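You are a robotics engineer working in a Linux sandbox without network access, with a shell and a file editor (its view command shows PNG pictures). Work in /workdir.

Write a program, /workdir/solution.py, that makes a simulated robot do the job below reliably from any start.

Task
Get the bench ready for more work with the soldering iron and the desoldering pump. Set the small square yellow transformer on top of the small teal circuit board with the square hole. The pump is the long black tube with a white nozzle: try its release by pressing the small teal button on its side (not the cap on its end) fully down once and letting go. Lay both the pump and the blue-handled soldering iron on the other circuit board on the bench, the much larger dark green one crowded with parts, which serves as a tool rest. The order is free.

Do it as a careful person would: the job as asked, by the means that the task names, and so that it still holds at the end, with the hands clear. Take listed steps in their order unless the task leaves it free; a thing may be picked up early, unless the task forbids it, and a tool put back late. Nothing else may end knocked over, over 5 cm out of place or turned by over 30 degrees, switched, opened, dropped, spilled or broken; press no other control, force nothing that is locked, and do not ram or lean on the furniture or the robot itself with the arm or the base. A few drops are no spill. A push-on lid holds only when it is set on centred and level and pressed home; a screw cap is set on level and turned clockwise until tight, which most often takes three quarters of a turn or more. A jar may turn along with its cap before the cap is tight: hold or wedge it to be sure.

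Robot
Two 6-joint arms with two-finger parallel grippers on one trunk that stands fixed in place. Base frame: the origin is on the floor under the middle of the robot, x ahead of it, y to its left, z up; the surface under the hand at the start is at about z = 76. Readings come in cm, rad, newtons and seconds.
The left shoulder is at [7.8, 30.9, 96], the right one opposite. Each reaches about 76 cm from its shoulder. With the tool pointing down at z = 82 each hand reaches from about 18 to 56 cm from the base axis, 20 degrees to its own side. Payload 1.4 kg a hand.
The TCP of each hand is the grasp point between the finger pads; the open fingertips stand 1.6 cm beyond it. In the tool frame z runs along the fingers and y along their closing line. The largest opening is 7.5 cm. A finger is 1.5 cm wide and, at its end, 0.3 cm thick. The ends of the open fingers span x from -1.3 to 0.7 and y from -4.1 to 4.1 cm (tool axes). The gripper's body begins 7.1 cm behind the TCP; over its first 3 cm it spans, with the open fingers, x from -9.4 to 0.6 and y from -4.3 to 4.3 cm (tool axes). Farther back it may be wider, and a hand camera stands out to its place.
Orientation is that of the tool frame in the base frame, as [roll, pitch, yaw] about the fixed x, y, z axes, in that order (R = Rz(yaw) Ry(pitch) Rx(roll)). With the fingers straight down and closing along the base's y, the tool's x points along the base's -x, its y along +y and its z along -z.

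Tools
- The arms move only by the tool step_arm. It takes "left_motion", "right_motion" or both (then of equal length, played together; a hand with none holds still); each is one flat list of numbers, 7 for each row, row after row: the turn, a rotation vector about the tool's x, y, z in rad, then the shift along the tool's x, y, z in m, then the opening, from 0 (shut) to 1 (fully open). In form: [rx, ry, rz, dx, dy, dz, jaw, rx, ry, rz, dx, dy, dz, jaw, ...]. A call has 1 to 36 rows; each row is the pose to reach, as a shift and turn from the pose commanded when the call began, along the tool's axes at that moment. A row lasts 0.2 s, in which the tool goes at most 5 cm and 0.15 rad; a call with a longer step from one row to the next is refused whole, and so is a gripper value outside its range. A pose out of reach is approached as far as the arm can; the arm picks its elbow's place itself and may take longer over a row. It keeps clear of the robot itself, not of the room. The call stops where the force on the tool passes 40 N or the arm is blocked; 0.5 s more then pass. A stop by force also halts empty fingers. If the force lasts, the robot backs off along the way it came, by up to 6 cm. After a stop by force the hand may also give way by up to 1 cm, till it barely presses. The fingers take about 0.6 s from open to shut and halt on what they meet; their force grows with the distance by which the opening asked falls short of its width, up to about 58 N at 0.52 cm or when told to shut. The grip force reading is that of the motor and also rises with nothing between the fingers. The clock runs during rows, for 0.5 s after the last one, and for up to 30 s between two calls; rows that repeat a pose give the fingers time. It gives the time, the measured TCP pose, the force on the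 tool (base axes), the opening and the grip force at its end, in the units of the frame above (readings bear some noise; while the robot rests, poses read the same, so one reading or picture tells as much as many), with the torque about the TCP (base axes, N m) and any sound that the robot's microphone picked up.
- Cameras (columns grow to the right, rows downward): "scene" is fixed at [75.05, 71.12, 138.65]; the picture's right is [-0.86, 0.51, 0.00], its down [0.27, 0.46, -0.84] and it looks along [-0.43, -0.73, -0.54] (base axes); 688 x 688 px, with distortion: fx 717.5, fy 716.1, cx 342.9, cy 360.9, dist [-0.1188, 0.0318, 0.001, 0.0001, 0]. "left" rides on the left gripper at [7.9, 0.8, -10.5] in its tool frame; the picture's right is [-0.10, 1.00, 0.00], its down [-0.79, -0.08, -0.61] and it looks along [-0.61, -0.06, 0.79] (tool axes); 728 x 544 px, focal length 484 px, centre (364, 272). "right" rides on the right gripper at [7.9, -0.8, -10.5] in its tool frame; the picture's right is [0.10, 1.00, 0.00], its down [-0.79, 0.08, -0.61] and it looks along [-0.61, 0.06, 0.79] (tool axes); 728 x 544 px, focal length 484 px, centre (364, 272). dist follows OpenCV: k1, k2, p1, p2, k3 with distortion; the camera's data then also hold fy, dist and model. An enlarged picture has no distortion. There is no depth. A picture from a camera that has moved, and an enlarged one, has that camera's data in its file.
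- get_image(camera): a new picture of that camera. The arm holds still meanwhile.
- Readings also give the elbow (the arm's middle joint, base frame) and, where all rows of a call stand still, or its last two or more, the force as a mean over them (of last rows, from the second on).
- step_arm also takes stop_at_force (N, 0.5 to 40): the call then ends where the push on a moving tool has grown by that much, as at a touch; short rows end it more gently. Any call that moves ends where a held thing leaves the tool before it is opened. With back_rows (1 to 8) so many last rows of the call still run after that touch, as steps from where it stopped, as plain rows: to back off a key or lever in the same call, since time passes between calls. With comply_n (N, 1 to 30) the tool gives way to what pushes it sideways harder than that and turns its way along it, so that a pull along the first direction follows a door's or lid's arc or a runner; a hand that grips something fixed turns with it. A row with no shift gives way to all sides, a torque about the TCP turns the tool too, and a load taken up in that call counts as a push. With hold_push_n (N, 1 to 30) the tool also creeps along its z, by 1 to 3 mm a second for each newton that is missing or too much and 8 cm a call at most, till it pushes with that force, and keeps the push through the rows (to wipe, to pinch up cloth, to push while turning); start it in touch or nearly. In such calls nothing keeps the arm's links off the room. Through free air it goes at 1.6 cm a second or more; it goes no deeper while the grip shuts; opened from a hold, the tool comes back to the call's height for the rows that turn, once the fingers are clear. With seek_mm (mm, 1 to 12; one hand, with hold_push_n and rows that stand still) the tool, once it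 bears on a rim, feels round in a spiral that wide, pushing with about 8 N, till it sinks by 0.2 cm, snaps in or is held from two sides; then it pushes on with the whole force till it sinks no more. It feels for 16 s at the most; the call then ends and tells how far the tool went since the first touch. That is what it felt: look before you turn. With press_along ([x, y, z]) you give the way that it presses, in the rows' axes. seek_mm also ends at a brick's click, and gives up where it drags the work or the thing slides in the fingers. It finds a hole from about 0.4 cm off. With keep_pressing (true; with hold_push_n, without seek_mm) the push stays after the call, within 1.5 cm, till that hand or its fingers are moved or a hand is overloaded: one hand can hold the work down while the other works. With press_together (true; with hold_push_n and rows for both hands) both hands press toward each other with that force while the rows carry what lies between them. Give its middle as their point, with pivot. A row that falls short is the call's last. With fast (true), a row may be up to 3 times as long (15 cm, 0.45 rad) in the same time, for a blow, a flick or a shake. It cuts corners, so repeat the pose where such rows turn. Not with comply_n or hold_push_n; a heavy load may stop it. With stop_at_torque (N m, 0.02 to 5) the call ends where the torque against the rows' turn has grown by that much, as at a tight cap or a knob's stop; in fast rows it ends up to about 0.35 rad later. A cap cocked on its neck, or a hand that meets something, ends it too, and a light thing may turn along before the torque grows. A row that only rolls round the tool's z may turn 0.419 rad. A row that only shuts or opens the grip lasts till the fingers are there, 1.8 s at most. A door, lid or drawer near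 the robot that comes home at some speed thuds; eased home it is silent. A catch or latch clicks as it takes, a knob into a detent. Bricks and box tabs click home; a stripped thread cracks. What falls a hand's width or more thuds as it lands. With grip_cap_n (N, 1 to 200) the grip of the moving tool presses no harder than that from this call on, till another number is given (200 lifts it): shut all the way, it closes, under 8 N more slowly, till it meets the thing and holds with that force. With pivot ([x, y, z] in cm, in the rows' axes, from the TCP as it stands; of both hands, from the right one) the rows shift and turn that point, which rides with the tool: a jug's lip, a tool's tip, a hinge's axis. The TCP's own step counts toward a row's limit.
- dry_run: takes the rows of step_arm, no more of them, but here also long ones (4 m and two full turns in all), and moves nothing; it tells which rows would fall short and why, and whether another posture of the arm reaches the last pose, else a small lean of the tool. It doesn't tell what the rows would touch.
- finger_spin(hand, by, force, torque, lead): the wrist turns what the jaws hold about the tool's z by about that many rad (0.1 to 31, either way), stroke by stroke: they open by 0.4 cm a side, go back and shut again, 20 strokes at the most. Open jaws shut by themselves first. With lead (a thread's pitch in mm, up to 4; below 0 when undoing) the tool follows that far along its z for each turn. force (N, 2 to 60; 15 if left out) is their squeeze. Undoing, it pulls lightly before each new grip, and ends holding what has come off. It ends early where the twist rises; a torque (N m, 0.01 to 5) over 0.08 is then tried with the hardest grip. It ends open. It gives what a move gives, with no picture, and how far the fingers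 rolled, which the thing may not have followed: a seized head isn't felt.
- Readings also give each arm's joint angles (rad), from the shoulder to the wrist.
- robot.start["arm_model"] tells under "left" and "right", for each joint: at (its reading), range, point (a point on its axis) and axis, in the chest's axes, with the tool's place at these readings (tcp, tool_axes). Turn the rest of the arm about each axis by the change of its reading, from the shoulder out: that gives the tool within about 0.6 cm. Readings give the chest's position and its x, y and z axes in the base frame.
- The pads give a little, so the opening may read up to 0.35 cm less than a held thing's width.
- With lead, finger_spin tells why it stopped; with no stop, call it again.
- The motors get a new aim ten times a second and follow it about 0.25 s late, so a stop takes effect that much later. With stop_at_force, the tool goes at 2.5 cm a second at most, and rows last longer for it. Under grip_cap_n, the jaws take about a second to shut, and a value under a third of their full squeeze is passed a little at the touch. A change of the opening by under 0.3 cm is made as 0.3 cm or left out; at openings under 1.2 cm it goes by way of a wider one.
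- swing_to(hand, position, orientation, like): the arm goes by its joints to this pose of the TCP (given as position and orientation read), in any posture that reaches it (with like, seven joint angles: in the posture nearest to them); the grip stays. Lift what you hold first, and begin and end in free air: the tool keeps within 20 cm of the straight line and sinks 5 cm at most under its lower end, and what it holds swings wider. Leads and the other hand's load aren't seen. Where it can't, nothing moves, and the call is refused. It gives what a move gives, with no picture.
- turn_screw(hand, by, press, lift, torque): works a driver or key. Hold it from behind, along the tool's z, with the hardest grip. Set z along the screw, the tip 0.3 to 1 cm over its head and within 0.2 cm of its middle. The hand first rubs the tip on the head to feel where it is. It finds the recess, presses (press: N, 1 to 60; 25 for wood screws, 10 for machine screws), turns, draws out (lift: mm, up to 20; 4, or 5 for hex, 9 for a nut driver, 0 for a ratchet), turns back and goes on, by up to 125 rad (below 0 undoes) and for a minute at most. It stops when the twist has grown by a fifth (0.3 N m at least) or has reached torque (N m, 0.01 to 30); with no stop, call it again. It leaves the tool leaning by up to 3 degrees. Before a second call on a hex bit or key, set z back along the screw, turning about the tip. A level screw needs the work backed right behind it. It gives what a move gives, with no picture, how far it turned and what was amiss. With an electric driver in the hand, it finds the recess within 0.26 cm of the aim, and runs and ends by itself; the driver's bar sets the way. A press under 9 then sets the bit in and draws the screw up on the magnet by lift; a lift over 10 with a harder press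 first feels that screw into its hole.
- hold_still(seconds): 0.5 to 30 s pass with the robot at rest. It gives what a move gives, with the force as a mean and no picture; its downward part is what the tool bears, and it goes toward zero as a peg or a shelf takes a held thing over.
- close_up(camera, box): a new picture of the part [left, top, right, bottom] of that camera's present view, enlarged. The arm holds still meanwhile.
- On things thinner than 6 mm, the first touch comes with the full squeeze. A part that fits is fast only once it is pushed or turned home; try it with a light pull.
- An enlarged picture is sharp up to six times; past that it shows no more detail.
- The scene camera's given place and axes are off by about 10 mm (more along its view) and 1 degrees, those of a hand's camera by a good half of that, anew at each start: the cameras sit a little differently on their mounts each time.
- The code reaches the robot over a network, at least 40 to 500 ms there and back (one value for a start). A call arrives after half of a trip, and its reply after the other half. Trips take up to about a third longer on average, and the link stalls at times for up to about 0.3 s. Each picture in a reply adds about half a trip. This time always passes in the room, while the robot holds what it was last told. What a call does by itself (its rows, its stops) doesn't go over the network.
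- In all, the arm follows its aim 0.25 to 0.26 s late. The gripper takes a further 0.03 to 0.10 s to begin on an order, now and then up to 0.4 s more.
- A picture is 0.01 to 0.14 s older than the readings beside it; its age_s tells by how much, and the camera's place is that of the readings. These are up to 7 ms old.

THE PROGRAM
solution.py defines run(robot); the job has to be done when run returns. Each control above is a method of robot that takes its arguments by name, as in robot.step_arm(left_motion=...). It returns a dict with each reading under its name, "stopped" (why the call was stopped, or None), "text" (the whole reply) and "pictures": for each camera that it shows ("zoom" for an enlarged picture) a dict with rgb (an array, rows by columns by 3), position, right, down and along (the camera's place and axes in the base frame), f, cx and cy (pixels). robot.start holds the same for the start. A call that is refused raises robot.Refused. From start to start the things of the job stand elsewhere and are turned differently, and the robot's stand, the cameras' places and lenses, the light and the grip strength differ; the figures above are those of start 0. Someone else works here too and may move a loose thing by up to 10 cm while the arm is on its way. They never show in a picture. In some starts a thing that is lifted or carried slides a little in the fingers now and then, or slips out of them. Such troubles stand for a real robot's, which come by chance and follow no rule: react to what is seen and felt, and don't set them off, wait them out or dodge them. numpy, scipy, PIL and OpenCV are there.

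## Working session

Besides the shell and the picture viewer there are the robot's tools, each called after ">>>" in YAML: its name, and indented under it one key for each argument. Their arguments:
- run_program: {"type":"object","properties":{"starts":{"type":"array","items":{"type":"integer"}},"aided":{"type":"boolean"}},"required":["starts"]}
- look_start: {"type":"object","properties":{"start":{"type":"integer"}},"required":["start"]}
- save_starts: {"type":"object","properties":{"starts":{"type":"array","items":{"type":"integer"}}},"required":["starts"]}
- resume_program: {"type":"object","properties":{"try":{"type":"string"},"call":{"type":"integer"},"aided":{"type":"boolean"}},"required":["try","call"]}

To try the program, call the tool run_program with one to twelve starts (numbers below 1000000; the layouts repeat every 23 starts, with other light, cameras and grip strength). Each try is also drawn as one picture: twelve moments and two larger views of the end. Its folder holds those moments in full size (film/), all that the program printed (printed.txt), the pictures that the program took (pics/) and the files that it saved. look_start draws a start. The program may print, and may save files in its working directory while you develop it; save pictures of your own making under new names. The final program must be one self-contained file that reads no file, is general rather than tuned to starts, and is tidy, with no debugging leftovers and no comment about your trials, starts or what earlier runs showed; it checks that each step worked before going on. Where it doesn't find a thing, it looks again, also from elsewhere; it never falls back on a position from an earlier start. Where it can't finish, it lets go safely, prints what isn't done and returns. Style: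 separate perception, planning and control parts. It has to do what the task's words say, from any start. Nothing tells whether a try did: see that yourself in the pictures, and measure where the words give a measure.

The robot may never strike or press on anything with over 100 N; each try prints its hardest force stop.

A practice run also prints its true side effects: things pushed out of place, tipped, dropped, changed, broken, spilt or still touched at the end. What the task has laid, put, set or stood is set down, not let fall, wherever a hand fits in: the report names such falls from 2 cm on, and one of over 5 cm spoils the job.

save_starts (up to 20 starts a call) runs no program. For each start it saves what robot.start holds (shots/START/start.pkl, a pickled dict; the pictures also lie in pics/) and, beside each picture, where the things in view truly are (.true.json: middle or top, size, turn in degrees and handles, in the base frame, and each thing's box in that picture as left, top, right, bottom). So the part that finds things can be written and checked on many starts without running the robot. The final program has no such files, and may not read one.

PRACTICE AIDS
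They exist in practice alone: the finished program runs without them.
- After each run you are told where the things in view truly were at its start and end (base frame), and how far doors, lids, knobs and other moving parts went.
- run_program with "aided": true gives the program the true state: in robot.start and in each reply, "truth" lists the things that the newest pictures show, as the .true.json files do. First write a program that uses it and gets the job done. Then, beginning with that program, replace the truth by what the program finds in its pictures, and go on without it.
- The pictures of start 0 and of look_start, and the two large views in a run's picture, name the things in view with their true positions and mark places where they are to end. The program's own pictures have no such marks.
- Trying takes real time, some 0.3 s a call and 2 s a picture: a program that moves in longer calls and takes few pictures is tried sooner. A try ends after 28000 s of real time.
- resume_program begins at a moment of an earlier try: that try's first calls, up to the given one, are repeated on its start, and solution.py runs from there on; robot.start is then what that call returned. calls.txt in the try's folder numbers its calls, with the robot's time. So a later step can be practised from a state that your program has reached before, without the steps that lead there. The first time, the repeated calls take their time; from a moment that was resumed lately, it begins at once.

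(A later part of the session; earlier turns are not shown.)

```bash
cd /workdir && ls && ls dev runs | head -120 && cat src/[0-9]*.py | diff - solution.py && echo SAME && df -h . | tail -1
```

```text
__pycache__
cut
dev
pics
runs
shots
solution.py
src
start0
dev:
_sol.py
a.txt
b.txt
ba.py
base.py
bend.py
cal.py
calall.sh
common.py
crop.py
dbg.py
drop.py
e1.py
e10.py
e11.py
e12.py
e13.py
e14.py
e15.py
e16.py
e17.py
e2.py
e3.py
e4.py
e5.py
e6.py
e7.py
e8.py
e9.py
ed.py
ends.py
final_v1.py
final_v2.py
fing.py
fit.py
iron.py
irononly.py
kin.py
lib0.py
lint.py
m.jpg
m.png
m0.jpg
m1.jpg
mk.sh
mont.py
moves.py
pics.py
plan.py
plan2.py
pump.py
py
reg.py
regb.py
regh.py
src_one_v1
src_two
src_v16
src_v18
src_v21
sum.py
summ.py
t.py
teal.py
tilt.py
top.py
tr.sh
trk.py
txt.py
var.py
wrap.py
zoom.py

runs:
003_start0
004_start1
004_start11
004_start5
005_start10
005_start16
005_start18
005_start2
005_start24
005_start3
005_start4
005_start8
006_start0
006_start1
006_start2
006_start8
007_start0
007_start2
008_start2
009_start2
009_start3
009_start9
010_start0
010_start1
010_start10
010_start11
010_start12
010_start4
010_start5
010_start6
010_start7
010_start8
011_start10
011_start11
011_start16
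011_start21
011_start5
011_start7
012_start10
012_start11
012_start13
012_start14
012_start4
012_start7
013_start12
SAME
/dev/vda        252G  4.8G   77G   6% /
```

```bash
cd /workdir && cat src/40_plan.py
```

```text
# ----------------------------------------------------------------------------------------------
# Planning
# ----------------------------------------------------------------------------------------------

# Where along each thing the fingers may take it, with costs: clear of the wheel, the hot end and the button.
GRIP_SPOTS = {IRON: {0.3: 0.0, 1.0: 0.3, -0.7: 0.2, -2.2: 0.7, -3.6: 1.3},
              PUMP: {1.0: 0.0, 2.5: 0.3, 4.0: 0.6, 5.5: 1.0}, TRANSFORMER: {0.0: 0.0}}
BUTTON_SPAN = 3.0
MOST_TWIST = 20 * DEG
APPROACH_GAP = 2.0
PAD_MIDDLE = -0.5
TIP_CLEARANCE = 0.2
HOVER = 3.5
CARRY_HEIGHT = {IRON: 4.5, PUMP: 4.5, TRANSFORMER: 3.3}
RUN_IN = 9.0
SIDE_STEP = 4.5
CORD_BEND = np.array([[-13.5, 0, 0, 0]])
TRAVEL_HEIGHT = 6.0
TOOL_LANE = 2.7
PARKING = {IRON: (46, -8), PUMP: (45, 5), TRANSFORMER: (40, 14)}
# A flat part of the teal board, clear of its hole and its raised solder joints.
TRANSFORMER_SPOT = np.array([2.0, 0.6, 0.0])


@cache
def hand_balls(opening):
    """Balls (x, y, z, radius) in the tool frame that cover the fingers, the hand and its camera."""
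    balls = []
    for z, radius in ((1.45, 0.22), (0.5, 0.35), (-0.7, 0.45), (-2.0, 0.65), (-3.6, 0.95), (-5.5, 1.25)):
        for x in np.linspace(0.55 - 0.7 * radius, 0.88 * z - 2.1 + 0.7 * radius, 4):
            balls += [(x, side * (opening / 2 + radius), z, radius) for side in (-1, 1)]
    balls += [(x, y, -8.5, 2.2) for x in (-1.4, -4.4, -7.4) for y in (-5, -2.5, 0, 2.5, 5)]
    balls += [(-4.4, 0, -12, 3.8), (-4.4, 0, -16.5, 5.5), (-4.4, 0, -20, 5.5), (-4.4, 0, -24, 5.0)]
    return np.array(balls + [(3.5, 0, -11, 1.0), (8.3, 0, -11, 1.8)])


def gap_to_bench(balls):
    return (balls[:, 2] - balls[:, 3]).min() - BENCH_Z


def steps(first, last, step):
    """Angles from `first` to `last` degrees."""
    return np.arange(first, last + step / 2, step) * DEG


def strain(model, tool):
    """A cost that grows as the hand turns from the way its arm points."""
    return 0.3 * (wrap(tool_angles(tool)[0] - model.bearing(tool[:3, 3])) / (90 * DEG)) ** 4


def cheapest(what, options, *surcharges):
    """The best option, led by its whole cost. Options begin with a first cost, to which the surcharges add."""
    queue = sorted((option[0], index, 0) for index, option in enumerate(options))
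    while queue and queue[0][0] < np.inf:
        cost, index, paid = heapq.heappop(queue)
        if paid == len(surcharges):
            return (cost, *options[index][1:])
        heapq.heappush(queue, (cost + surcharges[paid](*options[index][1:]), index, paid + 1))
    raise StepFailed(f"there is no way to {what}")


def only_if(condition):
    return 0.0 if condition else np.inf


def cost_of(plan, *arguments):
    try:
        return plan(*arguments)[0]
    except StepFailed:
        return np.inf


@dataclass(frozen=True)
class Grip:
    """Where a hand takes a thing: how far along it, facing its front or back, how it leans and stands back."""

    along: float
    facing: float
    pitch: float
    roll: float
    setback: float = 0.0

    @cached_property
    def pose(self):
        """The tool's pose in the thing's frame."""
        return self.on(np.eye(4))

    @property
    def twist(self):
        """The hand's lean about the thing's own x axis."""
        return self.roll * np.cos(self.facing)

    def on(self, thing):
        """The tool's pose on a lying thing."""
        pad = tool_pose(transform(thing, [self.along, 0, 0]), yaw_of(thing[:3, 0]) + self.facing, self.pitch, self.roll)
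        return pad @ pose_of((-PAD_MIDDLE, 0, -self.setback))

    def deepest(self, name, opening):
        """This grip with the fingertips just over what the thing lies on."""
        tips = placed(replace(self, setback=0.0).pose, hand_balls(opening)[:8])
        rise = TIP_CLEARANCE - SIZE[name][2] / 2 - (tips[:, 2] - tips[:, 3]).min()
        return replace(self, setback=rise / np.cos(self.pitch) / np.cos(self.roll))


@dataclass
class Handling:
    """What a hand is to do with a thing.

    `spots` gives the cost of each place along it that the fingers may take, and `width` its width there. `goals`
    are the poses in which it may be laid down, with their costs; with none it stays where it is. The twists tell
    how the hand should lean about its length when it takes it and when it lets go.
    """

    name: str
    spots: dict
    width: float
    goals: list
    first_twist: float = 0.0
    last_twist: float = 0.0


def plan_rise(model, tool, height=TRAVEL_HEIGHT):
    """The pose to which a low hand is drawn up so that all of it is this high over the bench."""
    low = max(0, height - gap_to_bench(placed(tool, hand_balls(FULL_OPENING))))
    poses = (moved(backed(tool, back * low), low * (1 + back * tool[2, 2]) * UP) for back in (0.5, 1.0, 0.0))
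    return next((pose for pose in poses if model.reaches(pose, slack=0)), tool)


def plan_vantages(model, target, distance, turns):
    """Poses from which the hand's camera sees the target just above the fingers."""
    poses = []
    ahead = pose_of(np.array([-7.9, 0, 10.5]) - distance * np.array([-np.sin(29 * DEG), 0, np.cos(29 * DEG)]))
    for turned in turns:
        for lean in sorted(steps(-20, 45, 5), key=abs):
            pitch, roll = lean * np.cos(turned), -lean * np.sin(turned)
            pose = tool_pose(target, model.bearing(target) + turned, pitch, roll) @ ahead
            pose = moved(pose, max(0, TRAVEL_HEIGHT - gap_to_bench(placed(pose, hand_balls(FULL_OPENING)))) * UP)
            if model.reaches(pose):
                poses.append(pose)
                break
    return poses


def plan_grasp(models, handling, places):
    """The cost of this handling, with the best hand and grip for it."""
    name, thing, opening = handling.name, places[handling.name], handling.width + APPROACH_GAP
    others = {other: pose for other, pose in without(places, name).items() if not lies_on(thing, other, pose, 0)}
    balls, options = hand_balls(opening), []
    for facing, pitch, roll in itertools.product((0, np.pi), steps(-20, 40, 5), steps(-25, 25, 5)):
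        shape = Grip(0.0, facing, pitch, roll).deepest(name, opening)
        for along, cost in handling.spots.items():
            grip = replace(shape, along=along)
            tool = grip.on(thing)
            gap = gap_to_things(placed(tool, balls), others)
            cost += (pitch / (30 * DEG)) ** 2 + ((grip.twist - handling.first_twist) / (10 * DEG)) ** 2
            cost += 2 * max(0, 1 - gap) + 40 * max(0, 0.3 - gap)
            options += [(cost + strain(model, tool) + 0.3 * (hand == "left"), hand, grip)
                        for hand, model in models.items() if model.may_reach(tool)]

    @cache
    def next_step(hand, grip):
        return cost_of(plan_set_down, models[hand], handling, grip) if handling.goals else 0.0

    def reach(hand, grip):
        tool = grip.on(thing)
        return only_if(models[hand].reaches(tool, backed(tool, HOVER), moved(tool, CARRY_HEIGHT[name] * UP)))

    def outlook(hand, grip):
        plain = Grip(min(handling.spots, key=handling.spots.get), grip.facing, grip.pitch, 0.0)
        return np.clip(next_step(hand, plain) - 1.0, 0, 20)

    def proof(hand, grip):
        return max(0, next_step(hand, grip) - outlook(hand, grip) - 1.5)

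    return cheapest(f"grasp the {name}", options, outlook, reach, proof)


def parking_places(name, places, sights):
    """Poses, with their costs, in which the thing may wait on the bench, clear of all else and easy to take."""
    options = []
    for x, y, yaw in itertools.product(range(40, 53, 3), range(-16, 25, 3), steps(0, 330, 30)):
        pose = level_pose((x, y, BENCH_Z + SIZE[name][2] / 2), yaw)
        cost = 2 * max(0, 4 - gap_to_things(body_balls(name, pose), without(places, name)))
        cost += 0.12 * norm(pose[:2, 3] - PARKING[name]) + abs(wrap(yaw - yaw_of(places[name][:3, 0]))) / np.pi
        options.append((cost + 30 * clutter(sights, name, places[name], pose), pose))
    options = heapq.nsmallest(80, options, key=lambda option: option[0])
    return [(cost - options[0][0], pose) for cost, pose in options]


def resting_places(name, places):
    """Poses in which the thing may lie on its board, with costs that keep the iron's cord off the pump."""
    board = places[GOALS[name]]
    board = moved(board, (BENCH_Z + SURFACE[GOALS[name]] + SIZE[name][2] / 2 - board[2, 3]) * UP)
    if name == TRANSFORMER:
        poses = [board @ level_pose(TRANSFORMER_SPOT, yaw) for yaw in steps(0, 270, 90)]
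        origin = places[name][:3, 3] + [RUN_IN / 2, 0, 0]
        return [(2 * abs(unit(origin - pose[:3, 3]) @ pose[:3, 1]), pose) for pose in poses]
    options = []
    for yaw, lane in itertools.product(steps(0, 345, 15), TOOL_LANE * np.linspace(-1.75, 1.75, 15)):
        pose = board @ level_pose((0, 0, 0), yaw) @ pose_of((0, lane, 0))
        cost = 3 * abs(np.sin(yaw)) + 0.8 * abs(abs(lane) - TOOL_LANE)
        cost += 4 * max(0, 2.4 - gap_to_things(body_balls(name, pose), without(places, name, *SURFACE)))
        if name == IRON:
            start = yaw_of(places[IRON][:3, 0])
            cost += abs(wrap(yaw_of(pose[:3, 0]) - start)) / np.pi + 0.7 * pose[1, 0]
            cost += 0.1 * (pose[:3, 3] - board[:3, 3]) @ [-1, 1, 0]
        elif not lies_on(places.get(IRON, np.eye(4)), GREEN_BOARD, board):
            cost += 0.1 * (pose[:3, 3] - board[:3, 3]) @ [1, 1, 0]
        options.append((cost, pose))
    return options


def plan_set_down(model, handling, grip):
    """The cost of laying the held thing down in one of its goals, and the tool's pose when it lies there."""
    options = []
    shapes = [replace(grip, roll=roll).deepest(handling.name, handling.width) for roll in steps(-25, 25, 5)]
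    for (cost, pose), shape in itertools.product(handling.goals, shapes):
        tool = pose @ shape.pose
        if cost < 8 and model.may_reach(tool):
            options.append((cost + ((shape.twist - handling.last_twist) / (10 * DEG)) ** 2 + strain(model, tool), tool))
    return cheapest(f"set the {handling.name} down", options,
                    lambda tool: only_if(model.reaches(tool, moved(tool, 5 * UP))))


def room_behind_iron(places):
    """The gap between the bend of the iron's cord and the light things that it could drag along."""
    return gap_to_things(placed(levelled(places[IRON]), CORD_BEND), without(places, IRON, PUMP, GREEN_BOARD))


def plan_lift(model, name, tool, places):
    """The poses on the way up. The iron is first drawn forward if its cord may lie under a board's edge."""
    thing = levelled(places[name])
    rise = (BENCH_Z + CARRY_HEIGHT[name] + SIZE[name][2] / 2 - thing[2, 3]) * UP
    for draw in (4.0, 3.0, 2.0) if name == IRON and room_behind_iron(places) < 2.5 else ():
        ahead = moved(tool, draw * thing[:3, 0])
        gap = gap_to_things(body_balls(name, moved(thing, draw * thing[:3, 0])), without(places, name))
        if gap > 0.5 and model.reaches(ahead, moved(ahead, rise), slack=0):
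            return [moved(tool, 0.6 * UP), moved(ahead, 0.8 * UP), moved(ahead, rise)]
    return [moved(tool, rise)]


def plan_carry(model, name, start, end, places):
    """The poses on the way to `end`.

    The transformer comes over its board's edge pins first, lest a fall tip it. The pump comes up to the iron
    from the side, lest its cap hook the cord. The iron leaves sideways if its cord would be pushed into something.
    """
    entries = []
    if name == TRANSFORMER:
        entries = [moved(end, way * RUN_IN * heading(tool_angles(end)[0])) for way in (-1, 1)]
        entries.sort(key=lambda pose: separation(pose, start)[0])
    elif name == PUMP and IRON in places and separation(end, places[IRON])[0] < 4 * TOOL_LANE:
        entries = [moved(end, way * SIDE_STEP * heading(tool_angles(end)[0] + np.pi / 2)) for way in (-1, 1)]
        entries.sort(key=lambda pose: -separation(pose, places[IRON])[0])
    elif name == IRON and room_behind_iron(places) < 6:
        line, forward = model.line(start, end, 1.0), levelled(places[IRON])[:3, 0]
        middle = line[len(line) // 2]
        retreat = max(0, (start - middle)[:3, 3] @ forward)
        entries = [moved(middle, part * retreat * forward) for part in (1.0, 0.75, 0.5, 0.25)]
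        entries = [pose for pose in entries if model.reaches(pose, slack=0.03)]
    return [entry for entry in entries[:1] if model.reaches(entry, slack=0)] + [end]


def laying(name, places):
    """Takes the thing to its board."""
    return Handling(name, GRIP_SPOTS[name], GRIP_WIDTH[name], resting_places(name, places))


def parking(name, places, sights, roll=0.0):
    """Takes the thing to a handy place on the bench, and rolls it by this much on the way."""
    twist = np.clip(roll / 2, -MOST_TWIST, MOST_TWIST)
    return Handling(name, GRIP_SPOTS[name], GRIP_WIDTH[name], parking_places(name, places, sights), -twist, twist)


def turning(name, places, grip, tool):
    """Lays the held thing down under the hand, across the way it lay, which takes it off a cord that was under it."""
    pad, goals = transform(tool, [PAD_MIDDLE, 0, grip.setback]), []
    for angle in steps(-105, 105, 15):
        pose = level_pose((*pad[:2], BENCH_Z + SIZE[name][2] / 2), yaw_of(places[name][:3, 0]) + angle)
        pose = pose @ pose_of((-grip.along, 0, 0))
        gap = gap_to_things(body_balls(name, pose), without(places, name))
        goals.append((7 * (1 - abs(np.sin(angle))) + 2 * max(0, 2.5 - gap), pose))
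    return Handling(name, {}, GRIP_WIDTH[name], goals)


def button_slant(pump):
    """How far the pump is rolled from where its button points straight sideways."""
    return wrap(roll_of(pump) - np.pi / 2, np.pi)


def squeezing(places):
    """Takes the lying pump with one pad on its button and the other on the tube behind it."""
    return Handling(PUMP, {BUTTON[0]: 0.0}, BUTTON_SPAN, [], button_slant(places[PUMP]) / 2)
```

```bash
cd /workdir && cat src/60_task.py
```

```text
# ----------------------------------------------------------------------------------------------
# The job
# ----------------------------------------------------------------------------------------------

# Poses of the left hand (x, y, z, and yaw, pitch, roll in degrees); the right one mirrors them.
REST = (26, 34, 96, 0, 0, 0)
SURVEY = [(30, 12, 95, 0, 0, 0), (38, 5, 90, -10, 5, 0), (50, 12, 87, -15, 22, 0), (38, 14, 87, -75, 0, 0),
          (40, 12, 86, 0, 5, -35), (40, 18, 84, 0, 0, 15), (40, 20, 88, 60, 0, 0), (32, 24, 86, -10, -18, 0), REST]
GRIP_FORCE = {IRON: 35, PUMP: 40, TRANSFORMER: 20}
BUTTON_FORCE = 50
# The opening that the fingers read with the button fully down between them.
PRESSED_WIDTH = (2.13, 2.42)
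MOST_SLANT = 38 * DEG
DETOUR_COST = 2.5
TRIES = 12
SEARCHES = 2


def stance(hand, x, y, z, yaw, pitch, roll):
    return tool_pose((x, SIDE[hand] * y, z), SIDE[hand] * yaw * DEG, pitch * DEG, SIDE[hand] * roll * DEG)


class Job:
    def __init__(self, robot):
        readings = dict(robot.start)
        self.failures = (StepFailed, robot.Refused)
        self.arms = {}
        for hand in HANDS:
            self.arms[hand] = Arm(robot, readings, hand, self.arms)
        self.models = {hand: arm.model for hand, arm in self.arms.items()}
        self.places, self.sights = {}, {}
        self.tries, self.searches = dict.fromkeys(GOALS, TRIES), dict.fromkeys(SIZE, SEARCHES)
        self.detours = dict.fromkeys(GOALS, 0)
        self.snags = {name: [] for name in GOALS}
        self.in_place = dict.fromkeys(GOALS, False)
        self.pressed, self.upper_tool = False, None

    # Looking

    def rest(self, hand):
        arm, pose = self.arms[hand], stance(hand, *REST)
        if separation(arm.pose, pose)[0] > 5:
            arm.travel(pose)

    def use(self, hand):
        """This hand's arm, with the other one out of its way."""
        self.rest(OTHER[hand])
        return self.arms[hand]

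    def look_from(self, hand, poses):
        arm, sights = self.use(hand), []
        for pose in poses:
            arm.travel(pose)
            arm.open(FULL_OPENING)
            sights.append(arm.look())
        return sights

    def survey(self):
        return [sight for hand in HANDS for sight in self.look_from(hand, [stance(hand, *pose) for pose in SURVEY])]

    def prepare(self):
        sights = self.survey()
        calibrate(self.models, [sight.view for sight in sights])
        for name in (*SURFACE, *GOALS):
            self.note(name, sights, least=0.1)

    def note(self, name, sights, least=LEAST_SCORE):
        """Keeps the thing's pose if these views show it. Tells whether they do."""
        pose = BoardMap(name, sights).find(least) if name in SURFACE else find_thing(name, sights, self.places, least)
        if pose is not None:
            self.places[name] = pose
        return pose is not None

    def locate(self, name):
        """Finds the thing afresh from close by, searching the bench if need be."""
        for attempt, twist in enumerate((0, 20, -20, 35, -35) if self.searches[name] > 0 else ()):
            if name in self.places:
                target = self.places[name][:3, 3]
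                hand = "left" if target[1] > 0 else "right"
                turns, distance = (np.array([-50, 0, 50]) + twist) * DEG, 22 + SIZE[name][0] / 3 + attempt
                sights = self.look_from(hand, plan_vantages(self.models[hand], target, distance, turns))
                if self.note(name, sights):
                    if norm(self.places[name][:3, 3] - target) < 3:
                        self.sights[name] = sights
                        return
                    continue
                if attempt == 0 and self.note(name, sights, least=0.1):
                    continue
            self.note(name, self.survey(), least=0.1)
        self.searches[name] -= 1
        raise StepFailed(f"the {name} is not to be found")

    def may_stay(self, name):
        """Looks whether the thing is done with and on its board, or has to wait since the other tool lies on it."""
        self.in_place[name] = False
        self.locate(GOALS[name])
        self.locate(name)
        if name != TRANSFORMER and self.upper_tool and tools_cross(self.places):
            return name != self.upper_tool
        self.in_place[name] = is_in_place(name, self.places)
        return self.in_place[name] and (self.pressed or name != PUMP)

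    def order(self):
        """The iron goes first and draws its cord away, unless the cord would drag the pump along by its cap."""
        if self.attempt(self.locate, PUMP) and cord_hooks_cap(self.sights[PUMP], self.places[PUMP]):
            return PUMP, IRON, TRANSFORMER
        return IRON, PUMP, TRANSFORMER

    # Handling

    def cord_cost(self, name, along):
        """A cost for a place of the fingers near which the cord lies, or has held the thing back."""
        seen = cord_share(self.sights[name], name, self.places[name], along)
        return min(24 * seen, 4) + sum(max(0, 1 - abs(along - snag) / 2.5) for snag in self.snags[name])

    def plan(self, handling):
        """The cost of a handling, with the cord in mind, and the hand and grip for it."""
        spots = {along: cost + self.cord_cost(handling.name, along) for along, cost in handling.spots.items()}
        with suppress(StepFailed):
            return plan_grasp(self.models, replace(handling, spots=spots), self.places)
        return np.inf, None, None

    def straddle(self, arm, handling, grip):
        """Brings the fingers down on both sides of the thing, looking on the way. Returns the grip that they have."""
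        name, width = handling.name, handling.width
        hover = plan_rise(arm.model, grip.on(self.places[name]))
        arm.travel(plan_rise(arm.model, hover, TRAVEL_HEIGHT + 3))
        arm.move(hover, step=1.0)
        arm.open(FULL_OPENING)
        self.confirm(name, arm.look())
        arm.open(width + APPROACH_GAP)
        arm.move(backed(grip.on(self.places[name]), HOVER), grip.on(self.places[name]), step=0.7)
        arm.settle(grip.on(self.places[name]), 0.25)
        self.confirm(name, arm.look(), near=True)
        arm.open(width + 0.7)
        grip = grip.deepest(name, width + 0.4)
        arm.settle(grip.on(self.places[name]), 0.12)
        if name == PUMP and self.places[name][2, 3] < BENCH_Z + SIZE[name][2] / 2 + 0.4:
            self.feel_depth(arm, handling, grip)
        return grip

    @staticmethod
    def feel_depth(arm, handling, grip):
        """Touches the bench with the fingertips, then leaves them the room that they need where they let go."""
        arm.lower(0.8)
        first, last = (replace(grip, roll=roll).deepest(handling.name, arm.opening).setback
                       for roll in (grip.roll, handling.last_twist))
        if last > first + 0.08:
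            arm.move(backed(arm.pose, last - first))

    def confirm(self, name, sight, near=False):
        """Makes sure that the thing still lies where the hand is about to take it."""
        pose = track_thing(name, sight, self.places[name])
        if pose is not None:
            self.places[name] = pose
        elif not (near and shows_body(name, sight, self.places[name])):
            self.note(name, [sight], least=0.5)
            raise StepFailed(f"the {name} is no longer where it was seen")

    @staticmethod
    def feel(arm, name):
        if abs(arm.width - GRIP_WIDTH[name] + 0.15) > 0.6:
            raise StepFailed(f"the fingers are {arm.width:.1f} cm apart and do not hold the {name}")

    def lift(self, arm, name, grip):
        arm.shut(GRIP_FORCE[name])
        self.feel(arm, name)
        arm.load, self.in_place[name] = (name, grip), False
        self.upper_tool = self.upper_tool if name == TRANSFORMER else name
        arm.move(*plan_lift(arm.model, name, grip.on(self.places[name]), self.places), step=0.8)
        self.feel(arm, name)

    def set_down(self, arm, handling):
        """Carries the load low over the bench to one of its goals and lowers it until it is borne."""
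        name, grip = arm.load
        tool, board = plan_set_down(arm.model, handling, grip)[1], GOALS[name]
        on_board = lies_on(tool, board, self.places[board])
        height = CARRY_HEIGHT[name] - on_board * SURFACE[board]
        self.use(arm.hand).carry(plan_carry(arm.model, name, arm.pose, moved(tool, height * UP), self.places))
        self.feel(arm, name)
        pose = track_board(board, self.sights[board], arm.look(), self.places[board]) if on_board else None
        if pose is not None and separation(pose, self.places[board])[0] > 1.5:
            self.places[board] = pose
            raise StepFailed(f"the {board} is no longer where it was seen")
        arm.move(moved(tool, (height / 2 if on_board else 0.8) * UP), step=0.7)
        if not arm.lower(4.0):
            raise StepFailed(f"nothing bears the {name}")
        self.follow_load(arm)
        arm.let_go()

    def shift(self, arm, handling, grip):
        """Takes the thing to one of its goals, or lays it down again if the fingers have caught the cord with it."""
        self.lift(arm, handling.name, grip)
        try:
            self.set_down(arm, handling)
        except HeldBack as trouble:
            print(f"Trouble: {trouble}")
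            self.snags[handling.name].append(grip.along)
            self.set_down(arm, turning(handling.name, self.places, grip, arm.pose))

    def parking(self, name, roll=0.0):
        return parking(name, self.places, self.sights[name] + self.sights[GOALS[name]], roll)

    def follow_load(self, arm):
        """Expects the thing that this hand has carried right under the hand."""
        name, grip = arm.load
        self.places[name] = levelled(arm.pose @ inverse(grip.pose))
        self.places[name][2, 3] = min(self.places[name][2, 3], BENCH_Z + 2.5)

    def press(self, arm):
        """Squeezes the release button down once and lets it go."""
        arm.shut(BUTTON_FORCE)
        self.pressed = PRESSED_WIDTH[0] < arm.width < PRESSED_WIDTH[1]
        arm.let_go(BUTTON_SPAN)
        if not self.pressed:
            raise StepFailed("the fingers did not get the button down")

    def advance(self, name):
        """Does the next thing that this one needs, or first lays it down more handily if it lies awkwardly for that."""
        to_press = name == PUMP and not self.pressed
        slant = button_slant(self.places[name]) if to_press else 0.0
        handling = squeezing(self.places) if to_press else laying(name, self.places)
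        plan = self.plan(handling) if abs(slant) < MOST_SLANT else (np.inf, None, None)
        if plan[0] > DETOUR_COST:
            detour = self.parking(name, -slant)
            other = self.plan(detour)
            if plan[0] > other[0] + DETOUR_COST * 3 ** self.detours[name]:
                handling, plan = detour, other
                self.detours[name] += 1
        cost, hand, grip = plan
        if cost == np.inf:
            raise StepFailed(f"there is no way to grasp the {name}")
        arm = self.use(hand)
        grip = self.straddle(arm, handling, grip)
        if handling.goals:
            self.shift(arm, handling, grip)
        else:
            self.press(arm)

    def free_hands(self):
        """Takes the empty hands away, and sets down on the bench what a hand still holds."""
        for arm in self.arms.values():
            if arm.load and arm.holds and not self.attempt(self.set_down, arm, self.parking(arm.load[0])) and arm.holds:
                self.attempt(arm.lower, arm.pose[2, 3] - BENCH_Z)
            if arm.load:
                self.follow_load(arm)
            if arm.opening < FULL_OPENING:
                self.attempt(arm.let_go)
            self.attempt(self.rest, arm.hand)
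            self.attempt(arm.open, FULL_OPENING)

    def attempt(self, step, *arguments):
        try:
            step(*arguments)
        except self.failures as trouble:
            print(f"Trouble: {trouble}")
            return False
        return True

    # The whole

    def see_to(self, name):
        """Looks at the thing and brings it to its board until it lies there. Tells whether it was left alone."""
        tries = self.tries[name]
        while self.tries[name] >= 0:
            try:
                if self.may_stay(name) or self.tries[name] == 0:
                    break
                self.advance(name)
            except self.failures as trouble:
                print(f"Trouble: {trouble}")
                self.free_hands()
            self.tries[name] -= 1
        return self.tries[name] == tries

    def work(self):
        if self.attempt(self.prepare) or self.attempt(self.prepare):
            order = self.order()
            while not all([self.see_to(name) for name in order]):
                pass
        self.free_hands()
        left = [f"the {name} is not on the {board}" for name, board in GOALS.items() if not self.in_place[name]]
        left += [] if self.pressed else ["the pump's release is not tried"]
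        print("Not done: " + "; ".join(left) if left else "The job is done.")


def run(robot):
    Job(robot).work()
```

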